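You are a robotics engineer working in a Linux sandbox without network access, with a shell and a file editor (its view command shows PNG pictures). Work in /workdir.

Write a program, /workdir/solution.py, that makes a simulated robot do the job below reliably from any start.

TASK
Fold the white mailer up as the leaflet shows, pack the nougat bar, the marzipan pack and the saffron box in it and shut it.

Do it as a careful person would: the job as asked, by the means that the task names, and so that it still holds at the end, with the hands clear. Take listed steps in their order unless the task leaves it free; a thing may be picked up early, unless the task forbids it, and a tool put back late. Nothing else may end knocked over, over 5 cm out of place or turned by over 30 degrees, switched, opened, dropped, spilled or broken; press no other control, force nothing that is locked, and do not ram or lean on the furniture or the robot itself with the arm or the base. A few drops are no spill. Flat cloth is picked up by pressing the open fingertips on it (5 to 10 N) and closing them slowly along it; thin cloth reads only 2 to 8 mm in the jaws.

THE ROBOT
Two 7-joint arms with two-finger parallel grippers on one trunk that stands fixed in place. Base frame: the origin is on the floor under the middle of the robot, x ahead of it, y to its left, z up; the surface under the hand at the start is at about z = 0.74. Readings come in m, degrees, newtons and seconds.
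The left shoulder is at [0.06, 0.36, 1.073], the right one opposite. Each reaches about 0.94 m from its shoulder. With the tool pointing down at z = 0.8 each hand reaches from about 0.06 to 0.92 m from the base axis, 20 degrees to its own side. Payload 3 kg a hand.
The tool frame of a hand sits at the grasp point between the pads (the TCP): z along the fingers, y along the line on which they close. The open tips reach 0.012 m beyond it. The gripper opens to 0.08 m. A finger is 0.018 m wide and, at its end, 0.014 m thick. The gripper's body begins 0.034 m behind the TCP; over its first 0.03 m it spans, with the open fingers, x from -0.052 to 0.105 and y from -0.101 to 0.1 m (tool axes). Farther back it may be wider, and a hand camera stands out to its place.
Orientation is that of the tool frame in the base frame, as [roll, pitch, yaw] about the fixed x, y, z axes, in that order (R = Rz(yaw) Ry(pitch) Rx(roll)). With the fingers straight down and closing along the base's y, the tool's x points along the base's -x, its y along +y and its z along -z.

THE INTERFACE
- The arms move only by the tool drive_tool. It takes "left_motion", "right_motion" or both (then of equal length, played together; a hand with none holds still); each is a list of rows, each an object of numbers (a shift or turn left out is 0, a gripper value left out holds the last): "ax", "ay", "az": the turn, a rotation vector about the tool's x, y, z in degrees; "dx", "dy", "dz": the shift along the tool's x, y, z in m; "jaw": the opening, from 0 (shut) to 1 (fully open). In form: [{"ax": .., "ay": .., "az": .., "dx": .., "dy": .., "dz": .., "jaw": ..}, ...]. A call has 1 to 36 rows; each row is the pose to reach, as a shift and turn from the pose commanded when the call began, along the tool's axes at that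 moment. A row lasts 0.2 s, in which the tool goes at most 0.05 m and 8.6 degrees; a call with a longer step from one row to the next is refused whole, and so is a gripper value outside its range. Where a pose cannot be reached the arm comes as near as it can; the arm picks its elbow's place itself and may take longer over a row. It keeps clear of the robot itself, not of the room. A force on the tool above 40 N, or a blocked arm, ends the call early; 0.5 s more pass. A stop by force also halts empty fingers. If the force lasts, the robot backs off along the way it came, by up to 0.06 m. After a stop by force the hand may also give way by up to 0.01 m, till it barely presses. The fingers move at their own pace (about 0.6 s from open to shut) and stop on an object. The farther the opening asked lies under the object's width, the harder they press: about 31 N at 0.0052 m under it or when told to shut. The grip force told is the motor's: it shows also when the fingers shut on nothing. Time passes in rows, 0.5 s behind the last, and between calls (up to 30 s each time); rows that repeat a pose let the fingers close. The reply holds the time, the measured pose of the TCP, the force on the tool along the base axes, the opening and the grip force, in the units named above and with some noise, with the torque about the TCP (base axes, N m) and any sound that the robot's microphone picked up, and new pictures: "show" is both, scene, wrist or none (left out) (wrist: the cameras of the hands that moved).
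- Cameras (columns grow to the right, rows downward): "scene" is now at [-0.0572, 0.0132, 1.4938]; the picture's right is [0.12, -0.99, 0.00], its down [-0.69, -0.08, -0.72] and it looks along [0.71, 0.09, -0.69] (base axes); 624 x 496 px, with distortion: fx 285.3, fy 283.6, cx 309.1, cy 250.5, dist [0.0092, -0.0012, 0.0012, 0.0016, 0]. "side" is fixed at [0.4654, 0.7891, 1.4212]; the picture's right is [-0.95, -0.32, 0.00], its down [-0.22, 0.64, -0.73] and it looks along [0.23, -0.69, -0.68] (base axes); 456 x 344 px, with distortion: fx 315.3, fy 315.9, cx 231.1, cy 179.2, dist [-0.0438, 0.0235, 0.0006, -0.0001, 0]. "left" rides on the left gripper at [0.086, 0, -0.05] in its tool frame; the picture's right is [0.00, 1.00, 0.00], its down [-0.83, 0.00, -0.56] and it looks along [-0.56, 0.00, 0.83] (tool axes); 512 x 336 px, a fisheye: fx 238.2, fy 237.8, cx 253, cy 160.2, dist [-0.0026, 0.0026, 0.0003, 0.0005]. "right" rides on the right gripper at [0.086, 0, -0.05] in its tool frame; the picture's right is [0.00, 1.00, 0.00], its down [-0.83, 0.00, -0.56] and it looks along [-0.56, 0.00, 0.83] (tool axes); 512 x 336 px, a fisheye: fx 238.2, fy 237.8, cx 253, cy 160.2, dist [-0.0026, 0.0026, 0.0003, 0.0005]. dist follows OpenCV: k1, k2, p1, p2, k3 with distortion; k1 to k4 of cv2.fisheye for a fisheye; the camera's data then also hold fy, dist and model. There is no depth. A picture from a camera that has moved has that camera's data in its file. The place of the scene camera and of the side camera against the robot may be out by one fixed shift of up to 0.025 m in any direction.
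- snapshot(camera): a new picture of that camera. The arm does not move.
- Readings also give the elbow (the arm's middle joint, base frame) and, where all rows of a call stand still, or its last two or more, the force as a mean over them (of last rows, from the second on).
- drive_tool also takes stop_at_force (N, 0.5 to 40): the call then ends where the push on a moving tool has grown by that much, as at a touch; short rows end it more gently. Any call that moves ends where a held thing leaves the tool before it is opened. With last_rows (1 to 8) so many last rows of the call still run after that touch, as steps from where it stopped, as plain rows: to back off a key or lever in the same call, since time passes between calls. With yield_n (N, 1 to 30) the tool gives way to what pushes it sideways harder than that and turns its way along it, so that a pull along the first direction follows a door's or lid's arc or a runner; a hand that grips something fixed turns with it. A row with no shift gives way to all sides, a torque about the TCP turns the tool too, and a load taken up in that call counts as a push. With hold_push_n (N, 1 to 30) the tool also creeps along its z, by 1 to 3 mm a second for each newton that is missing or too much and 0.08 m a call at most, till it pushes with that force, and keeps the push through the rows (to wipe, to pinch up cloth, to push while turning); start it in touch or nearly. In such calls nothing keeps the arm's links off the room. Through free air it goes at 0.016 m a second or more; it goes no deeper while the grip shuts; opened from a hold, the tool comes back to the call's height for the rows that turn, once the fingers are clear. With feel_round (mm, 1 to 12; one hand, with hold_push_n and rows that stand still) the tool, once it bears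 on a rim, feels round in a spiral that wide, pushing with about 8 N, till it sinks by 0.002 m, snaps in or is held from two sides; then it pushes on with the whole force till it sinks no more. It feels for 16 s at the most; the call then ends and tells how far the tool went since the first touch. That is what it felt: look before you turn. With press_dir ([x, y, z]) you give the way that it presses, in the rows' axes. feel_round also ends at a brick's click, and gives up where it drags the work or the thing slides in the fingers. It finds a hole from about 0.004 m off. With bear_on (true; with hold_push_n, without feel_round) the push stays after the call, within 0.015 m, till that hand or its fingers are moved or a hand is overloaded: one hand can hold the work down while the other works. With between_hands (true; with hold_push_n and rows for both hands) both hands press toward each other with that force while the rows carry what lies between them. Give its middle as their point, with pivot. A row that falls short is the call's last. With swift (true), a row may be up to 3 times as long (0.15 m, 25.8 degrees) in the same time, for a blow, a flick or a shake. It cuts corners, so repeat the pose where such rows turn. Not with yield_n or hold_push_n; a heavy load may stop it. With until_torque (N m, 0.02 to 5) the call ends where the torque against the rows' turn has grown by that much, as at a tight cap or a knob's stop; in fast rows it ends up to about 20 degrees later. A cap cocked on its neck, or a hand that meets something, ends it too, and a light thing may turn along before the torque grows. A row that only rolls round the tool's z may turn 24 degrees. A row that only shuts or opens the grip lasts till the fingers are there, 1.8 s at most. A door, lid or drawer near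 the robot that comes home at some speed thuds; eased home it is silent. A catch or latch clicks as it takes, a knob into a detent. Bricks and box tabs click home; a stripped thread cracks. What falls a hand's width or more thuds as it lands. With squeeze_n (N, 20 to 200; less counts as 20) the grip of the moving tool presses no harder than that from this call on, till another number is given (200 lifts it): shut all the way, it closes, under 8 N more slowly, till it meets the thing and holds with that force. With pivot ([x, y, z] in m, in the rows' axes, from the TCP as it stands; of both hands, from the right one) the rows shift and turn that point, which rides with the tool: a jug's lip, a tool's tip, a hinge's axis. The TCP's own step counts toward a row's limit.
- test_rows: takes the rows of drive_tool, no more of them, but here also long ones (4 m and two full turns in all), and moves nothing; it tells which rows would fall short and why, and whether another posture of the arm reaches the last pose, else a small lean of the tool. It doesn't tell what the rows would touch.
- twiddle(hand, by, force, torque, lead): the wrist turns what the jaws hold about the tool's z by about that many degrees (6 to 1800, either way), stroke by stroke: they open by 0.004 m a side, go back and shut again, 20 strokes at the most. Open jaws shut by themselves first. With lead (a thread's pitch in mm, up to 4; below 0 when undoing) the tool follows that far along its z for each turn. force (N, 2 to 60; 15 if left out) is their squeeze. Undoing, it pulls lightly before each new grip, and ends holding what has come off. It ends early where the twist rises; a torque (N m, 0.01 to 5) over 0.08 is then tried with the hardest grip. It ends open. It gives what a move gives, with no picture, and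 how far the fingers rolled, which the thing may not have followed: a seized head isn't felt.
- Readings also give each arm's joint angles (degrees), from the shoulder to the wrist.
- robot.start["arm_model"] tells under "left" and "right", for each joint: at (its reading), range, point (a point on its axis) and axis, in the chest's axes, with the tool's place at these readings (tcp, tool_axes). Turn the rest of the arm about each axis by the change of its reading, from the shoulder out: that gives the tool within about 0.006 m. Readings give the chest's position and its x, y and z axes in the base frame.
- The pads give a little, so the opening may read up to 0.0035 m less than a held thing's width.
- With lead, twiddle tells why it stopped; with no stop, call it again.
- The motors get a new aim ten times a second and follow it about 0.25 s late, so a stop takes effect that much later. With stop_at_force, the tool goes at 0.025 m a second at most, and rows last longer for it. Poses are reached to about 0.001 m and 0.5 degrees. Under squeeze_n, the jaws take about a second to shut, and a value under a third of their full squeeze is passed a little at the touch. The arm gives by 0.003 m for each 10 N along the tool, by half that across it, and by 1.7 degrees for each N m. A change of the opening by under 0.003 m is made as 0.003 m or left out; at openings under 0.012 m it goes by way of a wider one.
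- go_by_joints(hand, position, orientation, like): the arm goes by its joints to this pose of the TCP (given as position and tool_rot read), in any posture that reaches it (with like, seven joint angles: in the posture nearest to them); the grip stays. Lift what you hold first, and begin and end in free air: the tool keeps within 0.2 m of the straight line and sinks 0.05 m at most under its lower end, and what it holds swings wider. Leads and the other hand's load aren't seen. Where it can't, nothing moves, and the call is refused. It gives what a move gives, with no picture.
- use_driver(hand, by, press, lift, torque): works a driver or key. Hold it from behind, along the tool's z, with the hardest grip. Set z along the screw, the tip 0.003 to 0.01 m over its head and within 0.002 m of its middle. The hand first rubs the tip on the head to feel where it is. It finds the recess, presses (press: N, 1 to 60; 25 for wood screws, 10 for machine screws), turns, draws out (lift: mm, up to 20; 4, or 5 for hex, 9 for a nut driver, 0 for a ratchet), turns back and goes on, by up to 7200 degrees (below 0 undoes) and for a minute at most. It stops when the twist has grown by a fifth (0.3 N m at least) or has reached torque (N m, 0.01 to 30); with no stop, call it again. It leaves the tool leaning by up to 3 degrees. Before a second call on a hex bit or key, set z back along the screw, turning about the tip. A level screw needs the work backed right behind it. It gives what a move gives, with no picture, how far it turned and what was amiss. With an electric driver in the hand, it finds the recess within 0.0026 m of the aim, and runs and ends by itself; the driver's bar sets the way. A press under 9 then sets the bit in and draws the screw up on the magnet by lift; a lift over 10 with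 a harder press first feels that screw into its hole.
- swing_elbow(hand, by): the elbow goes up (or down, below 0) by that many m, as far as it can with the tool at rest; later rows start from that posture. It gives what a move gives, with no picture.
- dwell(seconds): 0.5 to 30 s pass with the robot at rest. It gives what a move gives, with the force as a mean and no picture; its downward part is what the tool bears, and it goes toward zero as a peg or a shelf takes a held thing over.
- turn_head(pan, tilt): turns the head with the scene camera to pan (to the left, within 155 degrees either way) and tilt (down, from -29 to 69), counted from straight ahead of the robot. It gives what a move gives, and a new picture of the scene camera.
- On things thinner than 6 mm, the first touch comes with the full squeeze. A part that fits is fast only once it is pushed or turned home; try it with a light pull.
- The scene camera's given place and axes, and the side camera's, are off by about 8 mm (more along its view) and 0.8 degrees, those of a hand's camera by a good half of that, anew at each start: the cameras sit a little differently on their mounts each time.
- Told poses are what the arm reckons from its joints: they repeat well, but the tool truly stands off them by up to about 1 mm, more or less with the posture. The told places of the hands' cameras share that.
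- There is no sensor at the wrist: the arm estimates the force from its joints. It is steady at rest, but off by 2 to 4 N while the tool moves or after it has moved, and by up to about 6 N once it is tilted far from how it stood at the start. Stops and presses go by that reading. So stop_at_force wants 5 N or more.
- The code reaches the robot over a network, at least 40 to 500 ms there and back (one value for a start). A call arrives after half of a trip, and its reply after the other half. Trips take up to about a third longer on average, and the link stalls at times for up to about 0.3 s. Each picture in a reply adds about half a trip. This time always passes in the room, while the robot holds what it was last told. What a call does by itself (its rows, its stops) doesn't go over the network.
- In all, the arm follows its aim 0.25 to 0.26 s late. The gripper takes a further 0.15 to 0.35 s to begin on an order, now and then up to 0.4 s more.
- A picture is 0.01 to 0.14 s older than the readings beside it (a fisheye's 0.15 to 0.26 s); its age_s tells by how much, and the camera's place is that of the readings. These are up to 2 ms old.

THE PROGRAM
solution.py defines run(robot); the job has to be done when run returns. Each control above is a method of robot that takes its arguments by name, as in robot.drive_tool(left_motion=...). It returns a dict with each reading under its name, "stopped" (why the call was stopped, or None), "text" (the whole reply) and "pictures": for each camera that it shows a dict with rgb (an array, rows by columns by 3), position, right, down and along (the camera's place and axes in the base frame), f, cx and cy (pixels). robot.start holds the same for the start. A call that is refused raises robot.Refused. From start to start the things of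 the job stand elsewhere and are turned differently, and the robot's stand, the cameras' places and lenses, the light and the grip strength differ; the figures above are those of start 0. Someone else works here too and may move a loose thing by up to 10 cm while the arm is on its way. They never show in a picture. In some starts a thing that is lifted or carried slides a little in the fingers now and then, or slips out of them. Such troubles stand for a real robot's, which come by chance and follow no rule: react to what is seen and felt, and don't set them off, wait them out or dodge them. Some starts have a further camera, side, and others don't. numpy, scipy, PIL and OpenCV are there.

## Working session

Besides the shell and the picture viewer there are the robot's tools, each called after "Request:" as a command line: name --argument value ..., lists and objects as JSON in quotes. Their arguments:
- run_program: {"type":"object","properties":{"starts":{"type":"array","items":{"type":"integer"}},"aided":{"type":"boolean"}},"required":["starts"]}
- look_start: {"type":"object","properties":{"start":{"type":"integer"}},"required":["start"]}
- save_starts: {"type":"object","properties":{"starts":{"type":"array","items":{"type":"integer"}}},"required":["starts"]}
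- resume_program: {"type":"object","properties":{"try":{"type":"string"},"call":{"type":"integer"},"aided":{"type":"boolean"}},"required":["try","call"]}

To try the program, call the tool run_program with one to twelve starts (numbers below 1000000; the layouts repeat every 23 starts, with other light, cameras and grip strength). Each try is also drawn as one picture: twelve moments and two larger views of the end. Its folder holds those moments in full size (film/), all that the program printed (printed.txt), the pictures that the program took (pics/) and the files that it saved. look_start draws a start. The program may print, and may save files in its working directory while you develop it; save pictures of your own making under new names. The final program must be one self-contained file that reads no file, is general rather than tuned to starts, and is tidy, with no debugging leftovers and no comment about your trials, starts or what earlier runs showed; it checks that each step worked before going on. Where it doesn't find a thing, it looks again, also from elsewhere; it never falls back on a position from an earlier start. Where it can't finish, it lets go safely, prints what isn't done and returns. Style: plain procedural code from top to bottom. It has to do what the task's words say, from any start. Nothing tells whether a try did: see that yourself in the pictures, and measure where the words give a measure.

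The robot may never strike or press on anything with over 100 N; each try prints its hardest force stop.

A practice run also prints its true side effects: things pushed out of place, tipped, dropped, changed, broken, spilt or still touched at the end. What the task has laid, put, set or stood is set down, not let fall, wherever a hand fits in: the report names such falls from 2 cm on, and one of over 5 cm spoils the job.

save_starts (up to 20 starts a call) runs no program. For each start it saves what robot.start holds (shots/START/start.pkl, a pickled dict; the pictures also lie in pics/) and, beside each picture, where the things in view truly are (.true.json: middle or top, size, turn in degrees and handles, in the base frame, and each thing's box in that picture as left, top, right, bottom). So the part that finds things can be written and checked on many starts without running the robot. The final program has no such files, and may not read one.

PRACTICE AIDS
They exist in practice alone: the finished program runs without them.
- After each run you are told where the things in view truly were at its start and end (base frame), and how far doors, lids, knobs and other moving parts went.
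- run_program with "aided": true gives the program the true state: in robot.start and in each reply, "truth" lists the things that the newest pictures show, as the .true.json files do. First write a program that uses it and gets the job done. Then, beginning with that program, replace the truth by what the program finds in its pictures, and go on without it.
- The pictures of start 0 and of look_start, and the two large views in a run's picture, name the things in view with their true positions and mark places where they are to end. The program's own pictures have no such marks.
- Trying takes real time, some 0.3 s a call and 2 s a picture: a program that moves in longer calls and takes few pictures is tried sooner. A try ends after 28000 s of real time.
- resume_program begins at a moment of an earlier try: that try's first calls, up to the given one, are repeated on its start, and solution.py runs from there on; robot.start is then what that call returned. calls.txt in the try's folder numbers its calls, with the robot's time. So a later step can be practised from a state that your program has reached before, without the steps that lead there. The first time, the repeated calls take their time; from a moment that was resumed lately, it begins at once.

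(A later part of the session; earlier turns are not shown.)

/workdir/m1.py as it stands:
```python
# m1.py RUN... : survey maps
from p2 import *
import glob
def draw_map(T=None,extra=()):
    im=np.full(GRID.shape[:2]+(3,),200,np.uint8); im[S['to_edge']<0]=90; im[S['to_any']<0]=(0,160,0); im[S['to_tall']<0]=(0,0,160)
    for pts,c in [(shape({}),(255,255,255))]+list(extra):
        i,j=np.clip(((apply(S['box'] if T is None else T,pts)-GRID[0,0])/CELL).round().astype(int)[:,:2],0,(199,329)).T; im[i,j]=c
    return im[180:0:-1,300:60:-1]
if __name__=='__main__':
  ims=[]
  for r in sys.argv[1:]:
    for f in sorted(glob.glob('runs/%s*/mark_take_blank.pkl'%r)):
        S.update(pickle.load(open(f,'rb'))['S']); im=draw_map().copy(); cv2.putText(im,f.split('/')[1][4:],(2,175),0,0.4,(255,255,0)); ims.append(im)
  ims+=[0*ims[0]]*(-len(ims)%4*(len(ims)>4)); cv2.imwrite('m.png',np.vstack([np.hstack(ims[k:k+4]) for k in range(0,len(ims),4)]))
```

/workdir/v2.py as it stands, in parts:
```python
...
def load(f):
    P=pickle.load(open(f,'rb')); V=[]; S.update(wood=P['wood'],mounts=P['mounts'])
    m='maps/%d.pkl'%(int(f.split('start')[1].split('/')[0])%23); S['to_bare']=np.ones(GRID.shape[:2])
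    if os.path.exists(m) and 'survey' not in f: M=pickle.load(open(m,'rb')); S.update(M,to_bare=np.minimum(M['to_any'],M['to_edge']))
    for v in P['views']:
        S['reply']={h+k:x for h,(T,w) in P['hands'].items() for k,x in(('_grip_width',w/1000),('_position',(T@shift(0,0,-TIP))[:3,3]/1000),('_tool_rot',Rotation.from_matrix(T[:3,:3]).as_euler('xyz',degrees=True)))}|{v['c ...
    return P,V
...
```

```bash
cd /workdir && cat close.py
```

```text
# ---------------------------------------------------------------- packing

# name: length, width, height; then how it is lowered in: its place, the camera's side, the hand's roll and pitch
GOODS = {'marzipan pack': ((100, 50, 18), ((-33, 1, 20), 270, -8, 8)),
         'saffron box': ((60, 42, 17), ((38, -10, 20), 270, 8, 8)),
         'nougat bar': ((120, 45, 17), ((0, 1, 36), 0, 12, 0))}
OFF_CENTRE = {'marzipan pack': 11}  # it has to reach the back wall before the hand does
OVER_BOX = tool((0, -45, 160), 270)


def good_colours(view, near, reach, cell, broad=True, hidden=True):
    """A level grid through near, how clearly each cell shows neither tray nor wood, and which good its colours suggest."""
    def gap(colour):
        warm, yellow = np.moveaxis(tint - colour, -1, 0)
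        return np.hypot(warm - 0.35 * yellow, 0.4 * yellow)

    def around(mask):
        return ndimage.maximum_filter(ndimage.uniform_filter(mask * 1.0, int(12 / cell)) > 0.6, int(44 / cell))

    grid = near + np.stack(np.broadcast_arrays(*np.mgrid[-reach:reach:cell, -reach:reach:cell], 0), -1)
    eye, tint = lens_pose(view)[:3, 3], np.nan_to_num(sample(view, 'tint', grid))
    mailer = meets_card(stacked_frames(S['box'], S['angles']), eye, grid.reshape(-1, 3), np.inf).reshape(grid.shape[:2])
    tint[ndimage.maximum_filter(mailer & hidden, int(16 / cell)) | ~(on_table('to_edge', eye, grid) > 0)] = 0
    green = np.median(np.vstack([tint[gap(TRAY) < 0.045], TRAY]), axis=0)
    red, purple, cream = (tint[..., 0] > 0.15) & (tint[..., 1] > -0.35), tint[..., 1] < -0.42, True
    if broad:
        red, purple = around(red), around(purple)
        cream = (gap((-0.15, -0.19)) < 0.09) & ~red & ~purple & (on_table('to_tall', eye, grid) > 0)
    return (grid, np.clip(np.minimum(gap(green), gap((0, 0))) / 0.03 - 1, 0, 1),
            {'marzipan pack': red, 'saffron box': purple, 'nougat bar': cream})


def find_good(view, name, near, reach):
    """The frame on top of a good, searched for in the level plane through near; None if it is not there."""
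    length, width, height = GOODS[name][0]
    corners = np.array([(-1, -1, 0), (1, -1, 0), (1, 1, 0), (-1, 1, 0)]) * (length / 2, width / 2, 0)
    grid, foreign, colours = good_colours(view, near, reach + 80, 2.5)
    score, index, rough = best_match(foreign * colours[name], [corners[:, :2]], range(0, 180, 6), 2.5, 8)
    if score < 0.4:
        return None
    near, eye = grid[index], lens_pose(view)[:3, 3]
    grid, foreign, colours = good_colours(view, near, length / 2 + 35, 1, broad=False)
    fits = []
    for yaw in rough + np.r_[-9:9.1:1.5, 81:99.1:1.5]:
        top = apply(turn(Z, yaw), corners)
        underside = top + (eye - near - top) * height / (eye[2] - near[2] + height)
        outline = cv2.convexHull(np.vstack([top, underside])[:, :2].astype(np.float32))[:, 0]
        fits.append(best_match(foreign * (1 + colours[name]), [outline], [0], 1, 5)[:2] + (yaw,))
    _, index, yaw = max(fits)
    return shift(grid[index]) @ turn(Z, yaw)


def crowding(view, top, name):
    """On each side of a good, how much of the room for a finger is taken by something else."""
    width = GOODS[name][0][1]
    grid, foreign, _ = good_colours(view, top[:3, 3], 70, 1, broad=False)
    x, y, _ = np.moveaxis(apply(inv(top), grid), -1, 0)
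    return [foreign[(np.abs(x) < 20) & (np.abs(side * y - width / 2 - 16) < 8)].mean() for side in (-1, 1)]


def on_tray(place):
    return least('to_any', level(place, 0)[None], [(0, 0, 0)])[0] < 0


def astride_good(top):
    """The easier way round to grasp a good across its width, 4 mm above its underside; the hand leans only to reach far."""
    poses = [tool((*top[:2, 3], TABLE + 4 + 6 * on_tray(top[:2, 3])), heading(top) + half) for half in (0, 180)]
    pose = min(poses, key=lambda T: min(strain('right', T), 5) + abs(heading(T) % 360 - 210) / 200)
    leans = [(pose @ turn(X, roll) @ turn(Y, pitch), abs(roll) / 6 + abs(pitch) / 12)
             for roll in (-5, 0, 5) for pitch in range(-24, 25, 4)]
    return min(leans, key=lambda lean: lack(-posture('right', lean[0])[1], -698, 4) + lean[1])[0]


def search_good(name):
    """Look for a good over the tray, then over the rest of the table."""
    middle = S['tray'].mean(0) if len(S['tray']) else GRID[90, 110]
    for x, y in (middle[:2], middle[:2] - (100, 0), (middle[:2] + S['box'][:2, 3]) / 2, S['box'][:2, 3]):
        swing({'right': tool((np.clip(x - 50, 400, 680), y, TABLE + 220), 180)}, 200)
        top = find_good(picture('right'), name, np.array([x, y, TABLE + 6 + GOODS[name][0][2]]), 220)
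        if top is not None:
            return top
    return None


def draw_aside(top, side):
    """Slide a good toward one of its sides, with the shut fingertips on it."""
    pose = astride_good(top)
    start = shift(top[:3, 3] - 6 * side * top[:3, 1] + 3 * Z - pose[:3, 3]) @ pose
    swing({'right': above(start, 15)}, jaw={'right': 0})
    move({'right': start}, stop_at_force=7)
    move({'right': [S['right']] * 5 + [shift(26 * side * top[:3, 1]) @ S['right']]}, step=3, hold_push_n=6)
    S['right'] = measured('right')
    lift_off('right', 100)


def pick(name, top):
    """Grasp a good and lift it a little; False if it is not in the hand then."""
    (length, width, height), (*_, pitch) = GOODS[name]
    middle = astride_good(top)
    for _ in range(4):
        swing({'right': middle @ shift(35 - length / 2, 0, -100)}, 100, jaw={'right': width + 18})
        view = picture('right')
        top = find_good(view, name, middle[:3, 3] + (height - 4) * Z, 60)
        if top is None:
            return False
        before, middle = middle, astride_good(top)
        if np.linalg.norm((middle - before) @ (50, 0, 0, 1)) < 15:
            break
    taken = crowding(view, top, name)
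    if max(taken) > 0.4:
        draw_aside(top, np.sign(taken[0] - taken[1]))
        return False
    grasp = middle @ shift(OFF_CENTRE.get(name, 0)) @ turn(Y, pitch)
    swing({'right': above(grasp, 24)})
    if move({'right': grasp}, stop_at_force=7):
        lift_off('right', 1.5)
    if S['right'][2, 3] < grasp[2, 3] + 8:
        grip('right', 0, squeeze_n=20)
        if abs(opening('right') - width) < 5:
            move({'right': above(grasp, 30)}, step=20)
            return abs(opening('right') - width) < 5
        grip('right', width + 18)
    lift_off('right', 100)
    return False


def marzipan_offset(pitch):
    """Where the middle of the held marzipan pack is, from the fingers toward the hand's camera."""
    ends = np.arange(22, 80, 0.5)
    underside = [[(x, y, 4) for x in ends] for y in range(-15, 16, 5)]
    red = sample(picture('right'), 'tint', apply(S['right'] @ turn(Y, -pitch), underside))[..., 0] > 0.1
    return ends[red.mean(0) > 0.5].max(initial=22) - 50


def carry_round_lid():
    """From behind the box, bring the right hand to its side, clear of the open lid."""
    u, v, _ = local('right')[:3, 3]
    for aside in ((max(abs(u), 230), v), (230, 10)) if v > 20 else ():
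        place = apply(S['box'], (np.copysign(aside[0], u), aside[1], 100))
        swing({'right': shift(place - S['right'][:3, 3]) @ S['right']}, 100, step=25)


def lay_in(name):
    """Bring the held good into the box and let it go there; False if it is not in then."""
    (_, width, _), (place, camera, roll, pitch) = GOODS[name]
    taken = S['right']
    hover = tool((*place[:2], 100), camera) @ turn(Y, pitch)
    carry_round_lid()
    for _ in range(3):
        expected = S['box']
        swing({'right': expected @ hover}, 100, step=25, twist=6)
        if abs(opening('right') - width) > 5:
            return False
        locate('right', 'left')
        if apart(S['box'], expected) > 20:
            continue
        offset = marzipan_offset(pitch) if name == 'marzipan pack' else 0
        if not -23 < offset < 1:
            break
        goal = tool(place, camera) @ turn(X, roll) @ shift(-offset) @ turn(Y, pitch)
        work({'right': above(goal, 65)})
        work({'right': goal}, stop_at_force=7)
        if local('right')[2, 3] < place[2] + 12:
            work({'right': shift(0, 6) @ local('right')}, step=2)  # out of the way of the tuck flap
            grip('right', width + 7)
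            work({'right': [above(goal, 70), OVER_BOX]})
            locate('right')
            return True
        lift_off('right', 100 - local('right')[2, 3])
    swing({'right': above(taken, 15)}, 215, step=25, twist=6)
    set_down('right')
    return False


def set_down(hand):
    move({hand: above(S[hand], TABLE + 4 - S[hand][2, 3])}, stop_at_force=7)
    grip(hand, opening(hand) + 10)
    lift_off(hand, 100)


def shown_in_box(hand, *names):
    """How much of the box's floor has the colours of these goods, as the hand's camera sees it."""
    grid, _, colours = good_colours(picture(hand), apply(S['box'], (0, 0, 21)), 100, 2.5, hidden=False)
    u, v, _ = np.moveaxis(apply(inv(S['box']), grid), -1, 0)
    return sum(colours[name][(np.abs(u) < 85) & (np.abs(v) < 50)].mean() for name in names)


def pack(name):
    for _ in range(8):
        top = search_good(name)
        if top is None:
            swing({'right': S['box'] @ tool((0, 50, 170), 270)}, 170)
            if shown_in_box('right', name) > 0.12:
                return
        elif pick(name, top) and lay_in(name):
            return
    raise Trouble('the %s could not be packed' % name)


def pack_goods():
    slide('left', last_place())
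    leave_side('left')
    locate('left')
    move({'left': shift(0, 80, 40) @ S['left']})
    travel('left', tool((540, S['box'][1, 3] + 300, TABLE + 270), 130))
    for name in GOODS:
        pack(name)


# ---------------------------------------------------------------- shutting

def wing_hold(side, lid, wing, under=0):
    return (crease('back', 89) @ crease('lid', lid) @ crease(('wing', side), wing)
            @ shift(114 * side, 180, 1.5 - under) @ tool((0, 0, 0), 38 * side - 90, 90, 90 - 52 * side))


def astride_wing(side, lid, out, behind=0, skew=25, up=77):
    """One finger lies behind the lid, the other holds the wing square to it."""
    T = turn(X, -0.45 * (lid + 10)) @ turn(Y, side * skew) @ tool((0, 0, 0), side * 40 - 90, 90, 90 - side * 50)
    ahead = np.sign(T[2, 1])
    front, rear = [apply(T, [(x, ahead * k * (20 + y), -z) for x in (-9, 9) for y in (0, 14) for z in (0, 18)])
                   for k in (1, -1)]
    place = (side * (88.5 + out - (side * front[:, 0]).min()), 123.5 + up - front[:, 1].mean(), -behind - rear[:, 2].max())
    return crease('back', 89) @ crease('lid', lid) @ shift(np.array(place)) @ T


def last_place():
    scenes = [{hand: [wing_hold(side, -34, 0, 22) @ shift(0, 0, -60), wing_hold(side, 50, 0), astride_wing(side, -8, 80, 6, 0),
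                      astride_wing(side, 50, 0)] for side, hand in HANDS.items()}, {'left': [astride_side(1, 24)]},
              {'right': [OVER_BOX, tool((-33, 1, 100), 270), tool((0, 1, 100), 0)]},
              {'left': [wing_hold(-1, -25, 0)], 'right': [wing_hold(1, -25, 105)]},
              {'left': [wing_hold(-1, -25, 105)], 'right': [wing_hold(1, -25, 35)]}]
    room_to_pick = [(u, v, 0) for u in (-150, 150) for v in (60, 130)]
    return best_place((570, 100, -90), range(-130, -49, 10), scenes, np.vstack([shape(S['angles']), room_to_pick]),
                      [(-80, -25), (80, -25), (0, 40)])


def both_jaws(width):
    return dict.fromkeys(HANDS.values(), width)


def grip_both(width):
    move({hand: [S[hand]] * 2 for hand in HANDS.values()}, jaw=both_jaws(width), squeeze_n=200)


def let_go_both():
    grip_both(40)
    move({hand: S[hand] @ shift(0, 0, -70) for hand in HANDS.values()})


def pinch_wings():
    holds = {hand: wing_hold(side, -34, 0, 22) for side, hand in HANDS.items()}
    for _ in range(4):
        swing({hand: S['box'] @ above(hold, 75) @ shift(0, 0, -70) for hand, hold in holds.items()}, 200, jaw=both_jaws(80))
        locate('right', 'left')
        if apart(S['box'], S['place']) > 50:
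            park('left')
            take_hold('right', front_hold(pinch(40), 88))
            slide('right', S['place'])
            let_go('right', 130)
            continue
        work({hand: [holds[hand] @ shift(0, 0, -60), holds[hand], wing_hold(side, -34, 0)] for side, hand in HANDS.items()}, step=15)
        grip_both(0)
        if holds_card('left') and holds_card('right'):
            return
        let_go_both()
    raise Trouble('the wings could not be grasped')


def fold_wings():
    """Pinch both wings, bend the lid forward and back with them, and fold each in turn."""
    pinch_wings()
    stages = route([(-34, 0, 0), (50, 0, 0), (-25, 0, 0), (-25, 0, 105), (-25, 0, 35), (-25, 105, 35), (-8, 48, 48)], 5)
    work({hand: [wing_hold(side, stage[0], stage[1 + (side > 0)]) for stage in stages] for side, hand in HANDS.items()},
         step=15, twist=5)
    if not (holds_card('left') and holds_card('right')):
        raise Trouble('a wing slipped from the fingers')
    let_go_both()
    S['angles'].update({'lid': -5, 'flap': 51, ('wing', -1): 48, ('wing', 1): 48})
    look('right', 'left')


def nearer_side():
    """The side whose hand reaches over the upright lid more easily."""
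    return min(HANDS, key=lambda side: strain(HANDS[side], S['box'] @ mirrored(side, tool((0, 70, 250), 0))) - 0.1 * side)


def crush_flap():
    """Fold the flap flat against the upright lid between the fingers, so that it stays square."""
    def on_flap(flap):
        return mirrored(side, tool(apply(upright @ crease('flap', flap), (0, 269, 0)) + 32 * Y, 0))

    def astride(width):
        return mirrored(side, tool(apply(upright, (0, 200, 0)) + (4 - width / 2) * Y, 0))

    side, upright = nearer_side(), crease('back', 89) @ crease('lid', -5)
    hand, other = HANDS[side], HANDS[-side]
    start = local(hand)
    move({other: S[other] @ shift(0, 0, -45), hand: above(S[hand], 60)}, jaw={hand: 64})
    elbows_up()
    for _ in range(3):
        work({hand: above(on_flap(50), 35)})
        if not work({hand: [on_flap(flap) for flap in range(50, 131, 10)]}, stop_at_force=18):
            break
        lift_off(hand, 240 - local(hand)[2, 3])
        locate(hand, other, ranges={'lid': (-25, 15)})
    else:
        raise Trouble('the flap does not fold')
    for width in (44, 34, 24, 56):
        work({hand: [astride(width)] * 2}, jaw={hand: width})
    work({hand: above(astride(56), 80)}, step=15)
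    work({hand: [above(start, 50), start]})
    S['angles'].update(lid=0.1, flap=85)


def tuck_wings():
    """Squeeze the wings square and tip the lid forward until they are inside the side walls; False if they jam."""
    def both(*points, **options):
        return work({hand: [astride_wing(side, *point) for point in points] for side, hand in HANDS.items()}, **options)

    start = np.clip(S['angles']['lid'] - 5, -15, 1)
    S['angles'].update({('wing', -1): 48, ('wing', 1): 48})
    swing({hand: S['box'] @ astride_wing(side, start, 80, 6, 0) for side, hand in HANDS.items()}, 200, jaw=both_jaws(46))
    elbows_up()
    expected = S['box']
    locate('right', 'left')
    across = (inv(S['box']) @ expected)[0, 3]
    S['box'] = S['box'] @ shift(0.75 * across * (abs(across) < 12))  # from the sides, small shifts across can hardly be told
    both((start, 80, 6, 0), (start, 45, 6, 0), step=15)
    if (both((start, 20, 6, 0), (start, -1, 6, 0), step=3, stop_at_force=14)
            or both((start, -1.5, 6, 12), twist=3) or both((start, -1, 3, 25), twist=3, jaw=both_jaws(40))
            or both(*[(lid, -1, 0, 25, 77 - 0.12 * lid) for lid in range(5, 51, 5)], step=4, stop_at_force=16)):
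        return False
    both((50, 4, 0, 25, 71), step=2)
    S['angles'].update({'lid': 44, ('wing', -1): 90, ('wing', 1): 90})
    return True


def leave_wing(side):
    hand = HANDS[side]
    work({hand: [shift(side * out, 1, up) @ local(hand) for out, up in ((26, 4), (66, 45))]}, step=15)


def tuck_flap(side, lid_held):
    """With one finger on the lid and one on the flap, steer the flap in behind the front wall; False if it jams."""
    def on_flap(flap, lid):
        front = apply(crease('back', 90) @ crease('lid', 46) @ crease('flap', flap), (12, 268, 0))
        return mirrored(side, turn(X, lid - 46, (0, 56.5, 68.5)) @ tool(front, 0, 5, 270, (0, 21, 0)))

    def behind_edge(lid):
        return mirrored(side, tool(apply(crease('back', 90) @ crease('lid', lid), (12, 192, 0)) - 30 * Y, 0))

    hand, start = HANDS[side], np.clip(S['angles']['lid'] - 3, 46, 54)
    swing({hand: S['box'] @ above(on_flap(75, start), 85)}, 210, jaw={hand: 42})
    if work({hand: above(on_flap(75, start), 40)}, stop_at_force=14):
        return False
    look(hand)
    if work({hand: [on_flap(flap, start) for flap in (75, 85, 95)]}, step=5, stop_at_force=14):
        return False
    if lid_held:
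        leave_wing(-side)
    if work({hand: [on_flap(flap, start) for flap in (102, 109, 114, 119)]
             + [on_flap(119, lid) for lid in np.linspace(start, 67, 6)[1:]]}, step=3.5, stop_at_force=14):
        return False
    work({hand: behind_edge(69)}, jaw={hand: 60}, twist=5)
    return not work({hand: [behind_edge(lid) for lid in (75, 80, 85)]}, step=2, stop_at_force=14)


def press_lid(side):
    """Press on the lid's front; False if the fingers do not get down to the box's top."""
    hand = HANDS[side]
    swing({hand: S['box'] @ mirrored(side, tool((0, -35, 120), 0))}, 120, jaw={hand: 0})
    work({hand: mirrored(side, tool((0, -35, 66), 0))}, step=2.5, stop_at_force=18)
    S['angles'].update(lid=90, flap=90)
    return local(hand)[2, 3] < 76


def shut_lid():
    """Tuck in the wings and the flap and press the lid down; the lid's angle tells how far that has got."""
    side = nearer_side()
    hand, other = HANDS[side], HANDS[-side]
    for _ in range(5):
        wings_out = S['angles']['lid'] < 30
        going = not wings_out or tuck_wings()
        if wings_out:
            leave_wing(side)
        if going and S['angles']['lid'] < 75:
            going = tuck_flap(side, wings_out)
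            lift_off(hand, 40)
        going = going and press_lid(side)
        if abs(local(other)[0, 3]) < 130:
            leave_wing(-side)
        swing({hand: S['box'] @ mirrored(side, tool((90, -10, 215), 0))}, 215)
        park(other)
        gaping = shown_in_box(hand, 'marzipan pack', 'saffron box') > 0.03
        S['angles'].update({('wing', each): 48 if gaping else 90 for each in HANDS})
        locate(hand, ranges={'lid': (-15, 15) if gaping else (36, 93)})
        if going and S['angles']['lid'] > 85:
            return
    raise Trouble('the lid does not stay shut')
```

```bash
cd /workdir && cat dry_src.py && cat dev.py | head -80 && ./dq 119 | grep -v elbows_up | head -90; ls runs | tail -15
```

```text
# ---------------------------------------------------------------- dry run on made-up layouts, 30 mm above the real table
import pickle,zlib,inspect,traceback,builtins
np.set_printoptions(precision=1,suppress=True,linewidth=200)
I=lambda v:np.round(v).astype(int)
BASE=pickle.loads(zlib.decompress(BASE))
def invent(seed):
    rng=np.random.default_rng(seed)
    while True:
        k=rng.integers(23); B=BASE[k]; top,tall=B['top'],B['tall']; x0,y0=GRID[top][:,:2].min(0)
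        for _ in range(200):
            c=(x0+rng.uniform(170,305),y0+rng.uniform(540,735)); yaw=rng.uniform(-130,45); box=level(c,yaw)@shift(0,-85)
            T=level((x0+rng.uniform(130,330),y0+rng.uniform(175,295)),rng.uniform(0,360))
            p=np.abs(apply(inv(T),GRID)); tray=(p[...,0]<87)&(p[...,1]<137)
            S['to_tall'],S['to_any'],S['to_edge']=distance_map(tall),distance_map(tall|tray),distance_map(~top)
            if -10<c[1]<350 and 515<c[0]<745 and least('to_any',box[None],shape({}))[0]>0 and least('to_edge',box[None],shape({}))[0]>-45 and S['to_tall'][tray].min()>0 and S['to_edge'][tray].min()>0:
                S.update(to_bare=np.minimum(S['to_any'],S['to_edge']),tray=GRID[tray],box=box,angles=dict(FLAT),mounts={},clicks=0)
                D['goods']={n:T@shift(0,y,23) for n,y in(('nougat bar',85),('marzipan pack',0),('saffron box',-85))}
                return k,'base %d blank %s %.0f tray %s %.0f'%(k,I(box[:2,3]),yaw,I(T[:2,3]),heading(T))
D=dict(calls=0)
def log(*a):
    with open('dry.txt','a') as f: builtins.print(*a,file=f)
class Dry:
    def __init__(s,r): s.r=r; s.start=r.start; s.Refused=r.Refused
    def __getattr__(s,n):
        f=getattr(s.r,n)
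        def g(**k):
            k.pop('stop_at_force',None); D['calls']+=1
            fs=[x for x in inspect.stack(0)[1:9] if x.function not in('move','work','g','both','dmove','<lambda>')]; who='/'.join('%s:%d'%(x.function,x.lineno) for x in fs[:2])
            try: r=f(**k)
            except s.Refused as e: log('   refused',who,str(e)[:120]); raise
            S['clicks']=1
            with open('moves.txt','a') as o: builtins.print(D.get('seed'),D['calls'],who,*[I(r[h+'_joint angles']) for h in HANDS.values()],r.get('stopped') or '',file=o)
            for l in r['text'].split('\n'):
                if 'out of reach' in l: log('  ',D['calls'],who,re.sub(r'out of reach, approached as far as the arm can|\(1 is at the shoulder\)','',l)[:150],'of',len(k.get('left_motion') or k.get('right_motion') or []))
            return r
        return g
def opening(hand):
    f=inspect.stack(0)[1]
    return f.frame.f_locals['width'] if f.function in('pick','lay_in') else 10 if f.function=='roll_in' else 3
def look(*a,**k): return True
def picture(*a): return None
def find_good(view,name,near,reach): return D['goods'][name]
def crowding(*a): return [0,0]
def marzipan_offset(p): return -11
def shown_in_box(*a): return 0
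def bear_on(hand,force): move({hand:above(S[hand],-5)})
def find_flat_blank(v): return 2
def fit_mailer(*a,**k): return 1
def map_table(v): pass
_slide=slide
def slide(hand,goal): D['places'].append('%s%.0f'%(I(goal[:2,3]),heading(goal))); _slide(hand,goal)
_plan=plan_scoop
def plan_scoop(*a): r=_plan(*a); log('   plan',*r[:3],I(-100*r[3][:3,2])); return r
def reset(k):
    for h in HANDS.values(): S[h]=measured(h)
    for attempt in range(3):
        try: move({h:above(S[h],max(1000-S[h][2,3],0)) for h in HANDS.values()})
        except Trouble: pass
        ok=0
        for h in sorted(HANDS.values(),key=lambda h:(h=='left')==(attempt%2)):
            p,o,j=BASE[k][h]
            for pos in ([0.5,0.4 if h=='left' else -0.4,1.05],) if attempt else ():
                try: S['reply']=S['robot'].r.go_by_joints(hand=h,position=pos,orientation=o,like=j)
                except S['robot'].Refused: pass
            try: S['reply']=S['robot'].r.go_by_joints(hand=h,position=p,orientation=o,like=j); ok+=1
            except S['robot'].Refused: pass
            S[h]=measured(h)
        if ok==2: return True
def run(robot):
    S.update(robot=Dry(robot),reply=robot.start,wood={},clicks=0)
    own=int(robot.start['pictures']['scene']['rgb'].astype(int).sum()%9973)
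    try: import os; own=int(re.search(r'start(\d+)',os.getcwd())[1])
    except Exception: pass
    seeds=SEEDS(own); log('own',own)
    for seed in seeds:
        k,words=invent(seed); D.update(seed=seed,places=[],calls=0)
        if not reset(k): log('no reset'); return
        log('SEED',seed,words)
        try:
            for f,_ in STEPS:
                f()
                if f.__name__==LAST: break
            log('   ok',*D['places'])
        except (Trouble,robot.Refused) as e: log('   TROUBLE',f.__name__,str(e)[:150],*D['places'])
        except Exception: log('   BUG',traceback.format_exc()[-600:])

# ---------------------------------------------------------------- development aids
import pickle,builtins,traceback,inspect,time
np.set_printoptions(precision=1,suppress=True,linewidth=200)
CREASES=[n for n in PANELS if n!='floor']
TN={'white mailer':'floor','front wall':'front','back wall':'back','lid':'lid','tuck flap':'flap'}
for sd,w in HANDS.items():
    for a,b in(('front ear','front ear'),('back ear','back ear'),('outer wall','outer'),('wall top','top'),('inner wall','inner'),('lid wing','wing')): TN[w+' '+a]=(b,sd)
MID={'floor':(0,0),'front':(0,-89.8),'back':(0,90.2),'lid':(0,178.4),'flap':(0,263),'front ear':(120,-88.6),'back ear':(120,88.6),'outer':(132,0),'top':(168.9,0),'inner':(205.2,0),'wing':(111.9,178.2)}
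def ab(n): return {'front':'FW','back':'BW','lid':'L','flap':'TF','floor':'B'}[n] if isinstance(n,str) else 'lr'[n[1]>0]+''.join(w[0] for w in n[0].split()).upper()
D=dict(calls=0,things={},tangles={n:0. for n in CREASES},tfloor=None,fresh=[],help=False,verbose=(),n=0)
I=lambda v:np.round(v).astype(int)
def truth(cams=''):
    for c in cams.split(): S['robot'].snapshot(camera=c)
    seen={}
    for t in D['fresh']:
        n=t['name'].replace('white mailer ','')
        if n in TN: seen[TN[n]]=t
        else: D['things'][n]=t
    A=D['tangles']
    for n,t in seen.items():
        if n!='floor': A[n]=t['now']
    ok=lambda n:n=='floor' or (n in seen and ok(PANELS[n][0]))
    F=panel_frames(np.eye(4),A); P=[];Q=[]
    for n,t in seen.items():
        if ok(n):
            m=MID[n] if isinstance(n,str) else (MID[n[0]][0]*n[1],MID[n[0]][1])
            P.append(apply(F[n],(m[0],m[1],1.5))); Q.append(np.array(t['centre'])*1000)
    D['tok']=len(P)>=3
    if len(P)>=3:
        P,Q=np.array(P),np.array(Q); R=Rotation.align_vectors(Q-Q.mean(0),P-P.mean(0))[0].as_matrix()
        T=np.eye(4); T[:3,:3]=R; T[:3,3]=Q.mean(0)-R@P.mean(0); D['tfloor']=T
    D['seen']=seen
    return D['tfloor'],dict(A)
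def flat(T): return level(T[:3,3],heading(T))
def log(*a):
    with open('log.txt','a') as f: builtins.print(D['calls'],*a,file=f)
def hands(): return ' '.join('%s%s F%s w%.0f'%(h[0],I((inv(S['box'])@measured(h))[:3,3]),I(S['box'][:3,:3].T@S['reply'][h+'_ft_force']),opening(h)) for h in HANDS.values())
def st(tag,cams='scene'):
    T,A=truth(cams); E=inv(S['box'])@T
    log(tag,hands(),'box',I(E[:3,3]),I(rotvec(E)),'|',' '.join('%s=%.0f'%(ab(n),A[n]) for n in CREASES if n in D['seen'] and abs(A[n])>1.5 and not (n not in('front','lid','flap',('wing',1),('wing',-1)) and abs(A[n]-90)<3)),
        *['%s%s'%(n[:3],I(p)) for n in GOODS if any(t['name']==n for t in D['fresh']) for p in [apply(inv(flat(T)),np.array(D['things'][n]['centre'])*1000)] if abs(p[0])<90 and abs(p[1])<70 and D.get('goods',tag=='end')])
class Counter:
    def __init__(s,r): s.r=r; s.start=r.start; s.Refused=r.Refused
    def __getattr__(s,n):
        f=getattr(s.r,n)
        def g(*a,**k):
            D['calls']+=1; r=f(*a,**k)
            if n!='snapshot': D['fresh']=[]
            else: D['fresh']+=r.get('truth') or []
            if n!='snapshot':
                who=[f.function for f in inspect.stack(0)[1:8] if f.function not in('move','work','g','both','dmove')]
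                S['reply']=r; extra=[l[:150] for l in r['text'].split('\n') if l.startswith('heard') or 'out of reach' in l]+[I(np.array(r[h+'_elbow'])*1000) for h in HANDS.values() if D.get('elbows')]
                with open('moves.txt','a') as o: builtins.print(D['calls'],'/'.join(who[:2]),hands() if 'box' in S else '',*[I(r[h+'_joint angles']) for h in HANDS.values()],r['stopped'] or '',*extra,file=o)
            return r
        return g
_move=move
def dmove(*a,**k):
    if D.get('split') and any(f.function in D['verbose'] for f in inspect.stack(0)[1:6]):
        P={h:p if isinstance(p,list) else [p] for h,p in a[0].items()}
        for i in range(max(map(len,P.values()))):
            r=_move({h:p[min(i,len(p)-1)] for h,p in P.items()},*a[1:],**k); st('  .','scene right left')
            if r: break
        return r
    r=_move(*a,**k)
    if any(f.function in D['verbose'] for f in inspect.stack(0)[1:6]): st('  .','scene right')
    return r
move=dmove
_picture=picture
def picture(camera,data=None):
    v=_picture(camera,data); D.setdefault('views',[]).append(dict(camera=camera,data={k:v[k] for k in('position','right','down','along','f','fy','cx','cy','dist','model') if k in v},png=cv2.imencode('.png',v['rgb'])[1],opening=opening(camera) if camera in HANDS.values() else 0)); return v
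def dump(tag,**k):
    D['n']+=1; pickle.dump(dict(views=D['views'],wood=S['wood'],mounts=S['mounts'],tfloor=D['tfloor'],tangles=dict(D['tangles']),seen=list(D['seen']),things=dict(D['things']),hands={h:(measured(h),opening(h)) for h in HANDS.values()},**k),open('look_%02d_%s.pkl'%(D['n'],tag),'wb')); D['views']=[]
_look=look
def look(*hs,ranges=None):
    D['views']=[]; box,angles=S['box'],dict(S['angles']); who=[f.function for f in inspect.stack(0)[1:4] if f.function!='locate'][0]
    t=time.process_time(); ok=_look(*hs,ranges=ranges); t=time.process_time()-t
    if not D['fresh']: log('look',who,ok,I((inv(box)@S['box'])[:2,3])); return ok
    T,A=truth('scene'); dump(who,box=box,angles=angles,ranges=ranges); rock=-rotvec(inv(flat(T))@T)[0]; L=flat(T@crease('floor',-max(rock,0))); E=inv(L)@S['box']; P=inv(L)@box
    fit=sum(a for a,b in S['shown'].values()),sum(b for a,b in S['shown'].values())
1001 base 20 blank [669 -36] 37 tray [707 -372] -40 | plan 0 1 40 [-57 0 82]
    ok [570 80]-20 [620 90]-75 [565 18]-15 [580 150]100 [580 150]100 [606 16]-90
1002 base 13 blank [563 236] -62 tray [617 -168] 67 | plan 0 1 -40 [-44 37 82]
    ok [570 80]-20 [632 162]-65 [565 42]-15 [580 150]100 [580 150]100 [594 148]-90
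1005 base 9 blank [527 196] -70 tray [689 -260] -120 | plan 0 1 -40 [-44 37 82]
    refused travel:277/pack_goods:1409 it found no way there; nothing moved
    ok [570 80]-20 [596 150]-75 [565 30]-15 [580 150]100 [580 150]100 [570 88]-90
1006 base 11 blank [571 41] -88 tray [695 -340] 146 | plan 0 1 70 [-57 0 82]
    ok [570 80]-20 [620 90]-75 [565 18]-15 [580 150]100 [580 150]100 [606 16]-90
1011 base 6 blank [539 213] -116 tray [521 -182] 151 | plan 0 1 70 [-44 37 82]
    ok [570 80]-20 [596 162]-65 [577 42]-15 [580 150]100 [580 150]100 [594 148]-90
1013 base 3 blank [570 263] -34 tray [599 -170] -3 | plan 0 1 70 [0 31 95]
    ok [570 92]-20 [620 222]-65 [565 78]-15 [592 162]100 [592 162]100 [594 160]-90
1014 base 13 blank [728 244] 44 tray [652 -207] -56 | plan 120 1 -70 [0 57 82]
    5 swing:268/take_blank:878 right row 34: stretched; 0.009 m and 2.0 of 36
    TROUBLE take_blank a hand does not reach its place
    1 reset:1701/run:1721 right row 1: stretched; 0.023 m and 0.0 of 2
    4 reset:1701/run:1721 right hand : row 1 (row 1: the arm is stretched; short by 0.012 m and 0.0 degrees) of 2
1015 base 12 blank [552 171] -73 tray [551 -215] -21 | plan 0 1 -40 [-44 37 82]
    ok [570 80]-20 [608 174]-75 [565 30]-15 [580 150]100 [580 150]100 [594 124]-90
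3301 base 3 blank [528 291] -106 tray [680 -71] -29 | plan 0 1 70 [-44 37 82]
    ok [558 212]-20 [548 198]-95 [541 162]5 [556 198]90 [556 198]90 [510 232]-80
3302 base 10 blank [729 248] 7 tray [705 -168] -114 | plan 0 1 -70 [0 31 95]
    10 scoop:860/take_blank:885 right row 34: stretched; 0.004 m and 0.0 of 36
    21 take_blank:887/run:1725 right row 23: stretched; 0.003 m and 3.0 of 23
    ok [570 80]-20 [644 186]-65 [649 42]-15 [580 150]100 [580 150]100 [594 124]-90
3304 base 15 blank [579 177] -20 tray [570 -174] 127 | plan 0 1 40 [0 31 95]
    ok [570 104]-20 [608 210]-65 [565 78]-15 [580 150]100 [580 150]100 [594 124]-90
3309 base 13 blank [573 167] -70 tray [699 -223] -42 | plan 0 1 -40 [-44 37 82]
    ok [570 80]-20 [596 126]-85 [565 66]-15 [580 150]100 [580 150]100 [570 100]-90
3310 base 1 blank [484 76] -78 tray [605 -322] -46 | plan 0 1 40 [-44 37 82]
    ok [570 80]-20 [572 102]-85 [565 30]-15 [580 150]100 [580 150]100 [594 76]-90
3314 base 7 blank [701 187] 41 tray [749 -216] 144 | plan 120 1 -70 [0 57 82]
    7 push_blank:836/take_blank:884 right row 1: stretched; 0.003 m and 0.0 of 5
    TROUBLE take_blank a hand does not reach its place
    1 reset:1701/run:1721 right row 2: stretched; 0.021 m and 0.0 of 4
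    4 reset:1701/run:1721 right hand : row 1 (row 1: the arm is stretched; short by 0.019 m and 0.0 degrees) of 2
5600 base 14 blank [475 217] -105 tray [464 -192] -28 | plan 0 1 70 [-57 0 82]
    182 swing:268/tuck_wings:1527 left row 5: joint 5, 6; 0.004 m and 3.0 of 12
    TROUBLE shut_lid a hand does not reach its place [486 104]-40 [524 234]-95 [517 162]15 [544 150]100 [544 150]100 [474 12
    1 reset:1701/run:1721 left row 1: joint 5, 6; 0.009 m and 0.0 of 2
    2 reset:1701/run:1721 left hand : row 1 (row 1: joint 5, 6 at its end ; short by 0.018 m and 0.0 degrees) of 1
5601 base 3 blank [523 313] -97 tray [657 -173] -147 | plan 0 1 70 [-44 37 82]
    ok [570 104]-20 [620 222]-65 [577 90]-15 [604 150]100 [604 150]100 [594 160]-90
5603 base 0 blank [536 296] -74 tray [586 -142] 159 | plan 0 1 70 [-44 37 82]
    ok [570 104]-20 [620 234]-65 [589 90]-15 [604 162]100 [604 162]100 [582 160]-90
5606 base 6 blank [532 297] -118 tray [696 -110] 128 | plan 0 1 40 [0 57 82]
    TROUBLE take_blank stopped in row 10 (left hand): the arm was blocked (arm near the other arm); the commanded pose is now the measured one
5607 base 17 blank [475 298] -117 tray [573 -83] -54 | plan 0 1 40 [0 57 82]
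    TROUBLE take_blank stopped in row 11 (left hand): the arm was blocked (arm near the other arm); the commanded pose is now the measured one
5608 base 18 blank [670 198] -14 tray [579 -141] -32 | plan 0 1 -40 [0 31 95]
    ok [582 104]-20 [656 198]-65 [577 102]-15 [592 162]100 [592 162]100 [594 172]-90
5609 base 21 blank [529 252] -113 tray [548 -158] 171 | plan 0 1 70 [-44 37 82]
    ok [570 80]-20 [560 246]-85 [577 66]-15 [592 150]100 [592 150]100 [534 184]-80
5610 base 15 blank [565 252] -110 tray [509 -99] -89 | plan 0 1 70 [-44 37 82]
    14 scoop:862/take_blank:885 right row 2: meet the other arm; 0.01 m and 8.0 of 4
    TROUBLE take_blank 
5611 base 20 blank [592 66] -110 tray [727 -281] 78 | plan 0 1 70 [-57 0 82]
    6 swing:268/take_blank:878 left row 22: stretched; 0.009 m and 5.0 of 32
    TROUBLE take_blank a hand does not reach its place
    1 reset:1701/run:1721 left hand : row 2 (row 2: the arm is stretched; short by 0.015 m and 0.0 degrees) of 2
5612 base 14 blank [508 236] -45 tray [490 -172] -8 | plan 0 1 -70 [0 31 95]
    182 swing:268/tuck_wings:1527 left row 6: joint 5, 6; 0.01 m and 7.0 of 12
    TROUBLE shut_lid a hand does not reach its place [498 152]-40 [524 234]-95 [517 162]15 [544 150]100 [544 150]100 [462 12
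    1 reset:1701/run:1721 left row 1: joint 5, 6; 0.009 m and 0.0 of 2
    2 reset:1701/run:1721 left hand : row 1 (row 1: joint 5, 6 at its end ; short by 0.019 m and 1.0 degrees) of 1
5614 base 0 blank [573 227] -38 tray [596 -174] 136 | plan 0 1 70 [0 31 95]
    ok [570 92]-20 [620 210]-65 [577 78]-15 [580 150]100 [580 150]100 [594 136]-90
7901 base 7 blank [623 136] -47 tray [608 -184] -78 | plan 90 1 70 [-31 0 95]
    10 push_blank:840/take_blank:884 right row 2: meet the other arm; 0.011 m and 0.0 of 3
    TROUBLE take_blank a hand does not reach its place
    1 reset:1701/run:1721 right hand : row 1 (row 1: the arm would meet the other arm; short by 0.04 m and 0.0 degrees) of 4
7903 base 11 blank [625 165] -96 tray [647 -328] -99 | plan 0 1 70 [-57 0 82]
    6 swing:268/take_blank:878 left row 23: stretched; 0.004 m and 3.0 of 35
    ok [570 80]-20 [620 90]-75 [565 18]-15 [580 150]100 [580 150]100 [606 16]-90
7904 base 3 blank [566 304] -118 tray [677 -126] 152 | plan 0 -1 40 [57 0 82]
    ok [582 152]-20 [560 174]-95 [565 126]-5 [580 198]110 [580 198]110 [534 184]-80
7906 base 21 blank [491 281] -116 tray [641 -159] 33 | plan 30 1 70 [0 57 82]
    5 swing:268/take_blank:878 left row 11: meet the other arm; 0.007 m and 4.0 of 20
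    TROUBLE take_blank stopped in row 11 (left hand): the arm was blocked (arm near the other arm); the commanded pose is now the measured one
7909 base 1 blank [527 262] -118 tray [635 -311] 140 | plan 0 1 40 [0 57 82]
    5 swing:268/take_blank:878 left row 10: meet the other arm; 0.006 m and 3.0 of 20
    TROUBLE take_blank stopped in row 1 (left hand): the arm was blocked (arm near the other arm); the commanded pose is now the measured one
7910 base 7 blank [733 176] 42 tray [620 -252] -146 | plan 120 1 -70 [0 57 82]
    8 push_blank:836/take_blank:884 right row 1: stretched; 0.038 m and 0.0 of 5
    TROUBLE take_blank a hand does not reach its place
    1 reset:1701/run:1721 right row 1: stretched; 0.012 m and 0.0 of 3
    4 reset:1701/run:1721 right hand : row 1 (row 1: the arm is stretched; short by 0.018 m and 0.0 degrees) of 2
7911 base 15 blank [552 283] -91 tray [561 -123] 17 | plan 0 1 70 [-44 37 82]
    ok [570 128]-20 [608 210]-65 [565 114]-5 [604 162]100 [604 162]100 [522 208]-80
116_start81
116_start83
117_start70
117_start72
117_start74
117_start75
117_start79
117_start80
117_start85
117_start86
118_start10
119_start10
119_start33
119_start56
119_start79
```

```bash
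cd /workdir && cp solution.py dry_build.py && ./fin && cat t4.py | head -30; cat lay.py; grep -h "plan" runs/119*/dry.txt | sort | uniq -c | sort -rn | head -30
```

```text
unused top []
1639 lines, longest 139
from p2 import *
ims=[]
for k in sys.argv[1:]:
    S.update(pickle.load(open('maps/%s.pkl'%k,'rb'))); LOG.clear(); S['angles']=FULL; T=last_place(); _,needs,liked=LOG[0]; scenes,card,resting=needs
    im=np.full(GRID.shape[:2]+(3,),200,np.uint8); im[S['to_any']<0]=(0,160,0); im[S['to_tall']<0]=(0,0,160); im[S['to_edge']<0]=90
    im=cv2.resize(im,None,fx=3,fy=3,interpolation=0)
    pts=np.vstack([card]+[apply(H,HAND_POINTS) for sc in scenes for ps in sc.values() for H in ps])
    for p,w in zip(pts,apply(T,pts)):
        if p[2]<290: c=((w[:2]-GRID[0,0,:2])/CELL*3).astype(int); cv2.circle(im,(c[1],c[0]),1,(0,0,0) if p[2]<90 else (255,0,0) if p[2]<190 else (0,200,255),-1)
    ims.append(im[::-1,::-1][100:,150:-150]); print(k,T[:2,3],round(heading(T)),why(T,*needs))
cv2.imwrite('m.png',np.hstack(ims))
import json,glob
def layout(s): return {t['name']:t for f in sorted(glob.glob('/workdir/shots/%d/pics/*.true.json'%s)) for t in json.load(open(f))['things']}
     11    plan 0 1 70 [-44  37  82]
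      7    plan 0 1 70 [-57   0  82]
      7    plan 0 1 70 [ 0 31 95]
      6    plan 0 1 -40 [ 0 31 95]
      5    plan 0 1 40 [-44  37  82]
      5    plan 0 1 -40 [-44  37  82]
      4    plan 0 1 40 [ 0 57 82]
      3    plan 120 1 -70 [ 0 57 82]
      3    plan 0 1 -70 [ 0 57 82]
      3    plan 0 1 -70 [ 0 31 95]
      2    plan 60 1 70 [ 0 31 95]
      2    plan 0 1 70 [ 0 57 82]
      2    plan 0 1 40 [ 0 31 95]
      2    plan 0 1 -70 [-24  52  82]
      2    plan 0 -1 40 [57  0 82]
      1    plan 90 1 70 [-31   0  95]
      1    plan 60 1 70 [-13  28  95]
      1    plan 60 1 70 [ 0 57 82]
      1    plan 60 1 40 [-57   0  82]
      1    plan 30 1 70 [-44  37  82]
      1    plan 30 1 70 [ 0 57 82]
      1    plan 30 1 70 [ 0 31 95]
      1    plan 30 1 40 [-44  37  82]
      1    plan 30 1 -70 [ 0 57 82]
      1    plan 30 1 -40 [-44  37  82]
      1    plan 30 1 -40 [ 0 31 95]
      1    plan 0 1 70 [-13  28  95]
      1    plan 0 1 40 [-57   0  82]
      1    plan 0 1 -40 [-57   0  82]
      1    plan 0 1 -40 [-24  52  82]
```

```bash
cd /workdir && cat m2.py | head -30; python3 -c "
import pickle
M=pickle.load(open('maps/3.pkl','rb')); print(M.keys())"; for s in 5606 5610 7901; do grep -h "^$s " runs/119*/moves.txt | sed 's/  */ /g' | cut -c1-200 | head -16; done
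```

```text
# m2.py RUN... : redo survey maps from saved pictures
from m1 import *
from v2 import load
import os
ims=[]
for r in sys.argv[1:]:
    for f in sorted(glob.glob('runs/%s*/look_01_survey.pkl'%r)):
        P,V=load(f); S['box']=P['box']; map_table(V); n=int(f.split('start')[1].split('/')[0]); os.makedirs('maps',exist_ok=True)
        pickle.dump({k:S[k] for k in('box','to_tall','to_any','to_edge','tray')},open('maps/%d.pkl'%(n%23),'wb'))
        im=draw_map().copy(); cv2.putText(im,'%d/%d'%(n,n%23),(2,175),0,0.4,(255,255,0)); ims.append(im)
ims+=[0*ims[0]]*(-len(ims)%5*(len(ims)>5)); cv2.imwrite('m.png',np.vstack([np.hstack(ims[k:k+5]) for k in range(0,len(ims),5)]))
dict_keys(['box', 'to_tall', 'to_any', 'to_edge', 'tray'])
5606 1 reset:1701/run:1721 [ 18 2 0 126 0 53 -73] [-131 19 138 135 -15 60 16] 
5606 2 swing:268/survey:725 [ 1 -18 -1 138 0 60 0] [ 16 -7 14 126 2 60 29] 
5606 3 swing:268/survey:725 [ 8 -1 -17 121 16 61 -97] [ 13 2 5 118 16 53 -71] 
5606 4 swing:268/survey:725 [ 10 8 -9 109 1 64 -164] [ 14 19 13 94 -5 68 -137] 
5606 5 swing:268/take_blank:878 [-51 33 74 108 -49 72 -66] [ 31 23 13 97 -6 59 -75] stopped in row 10 (left hand): the arm was blocked (arm near the other arm); the commanded pose is now the measured 
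5610 1 reset:1701/run:1721 [ 109 49 -106 136 50 70 -106] [-33 -17 35 135 11 60 -5] 
5610 2 swing:268/survey:725 [ 2 -19 -3 138 -1 60 1] [ 18 -6 12 126 2 60 29] 
5610 3 swing:268/survey:725 [ 10 -1 -18 121 17 61 -97] [ 15 2 4 118 16 54 -70] 
5610 4 swing:268/survey:725 [ 12 8 -10 109 2 64 -164] [ 16 19 11 94 -4 68 -137] 
5610 5 swing:268/take_blank:878 [-2 55 23 54 6 98 46] [54 35 4 92 -6 53 -9] 
5610 6 travel:277/elbow_out:289 [-16 66 55 53 -20 100 57] [54 35 4 92 -6 53 -9] 
5610 7 scoop:856/take_blank:885 [-15 74 51 56 -24 90 53] [54 47 3 90 -8 42 -8] 
5610 8 scoop:857/take_blank:885 [-14 77 50 55 -24 88 52] [53 49 3 89 -8 42 -9] 
5610 9 bear_on:1690/scoop:858 [-14 77 49 54 -24 88 51] [53 49 3 89 -8 42 -9] 
5610 10 scoop:859/take_blank:885 [-14 77 49 54 -24 88 51] [53 49 3 89 -8 42 -9] 
5610 11 scoop:860/take_blank:885 [-14 77 49 54 -24 88 51] [ 50 40 4 88 -7 52 -13] 
5610 12 scoop:860/take_blank:885 [-14 77 49 54 -24 88 51] [ 49 40 4 87 -7 52 -13] 
5610 13 scoop:861/take_blank:885 [-14 77 49 54 -24 88 51] [54 38 5 93 -8 48 -6] 
5610 14 scoop:862/take_blank:885 [-14 77 49 54 -24 88 51] [ 59 38 0 94 -12 46 -2] 
5610 15 scoop:862/take_blank:885 [-14 77 49 54 -24 88 51] [ 59 38 0 94 -12 46 -2] 
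5610 16 scoop:862/take_blank:885 [-14 77 49 54 -24 88 51] [ 59 38 0 94 -12 46 -2] 
7901 1 reset:1701/run:1721 [-19 -14 12 135 3 59 -9] [-10 17 41 110 -13 58 -53] 
7901 2 swing:268/survey:725 [ 4 -18 -4 138 -1 60 1] [ 17 -7 13 126 2 60 29] 
7901 3 swing:268/survey:725 [ 11 -1 -19 121 17 61 -97] [ 14 2 4 118 16 54 -70] 
7901 4 swing:268/survey:725 [ 13 8 -12 109 2 64 -164] [ 15 19 12 94 -4 68 -137] 
7901 5 swing:268/take_blank:878 [ 26 33 -20 95 32 43 -58] [ 26 27 10 106 -6 44 -94] 
7901 6 push_blank:836/take_blank:884 [ 26 33 -20 95 32 43 -58] [ 33 40 7 106 -8 32 -88] 
7901 7 push_blank:837/take_blank:884 [ 26 33 -20 95 32 43 -58] [ 33 41 7 105 -8 31 -87] 
7901 8 push_blank:838/take_blank:884 [ 26 33 -20 95 32 43 -58] [ 35 56 7 76 -8 46 -88] 
7901 9 push_blank:839/take_blank:884 [ 26 33 -20 95 32 43 -58] [ 34 55 7 78 -8 44 -88] 
7901 10 push_blank:840/take_blank:884 [ 26 33 -20 95 32 43 -58] [ 33 47 8 81 -8 49 -88] 
7901 11 push_blank:840/take_blank:884 [ 26 33 -20 95 32 43 -58] [ 34 47 8 81 -8 49 -88] 
7901 12 push_blank:840/take_blank:884 [ 26 33 -20 95 32 43 -58] [ 34 47 8 81 -8 49 -88] 
7901 13 push_blank:840/take_blank:884 [ 26 33 -20 95 32 43 -58] [ 34 47 8 81 -8 49 -88] 
```

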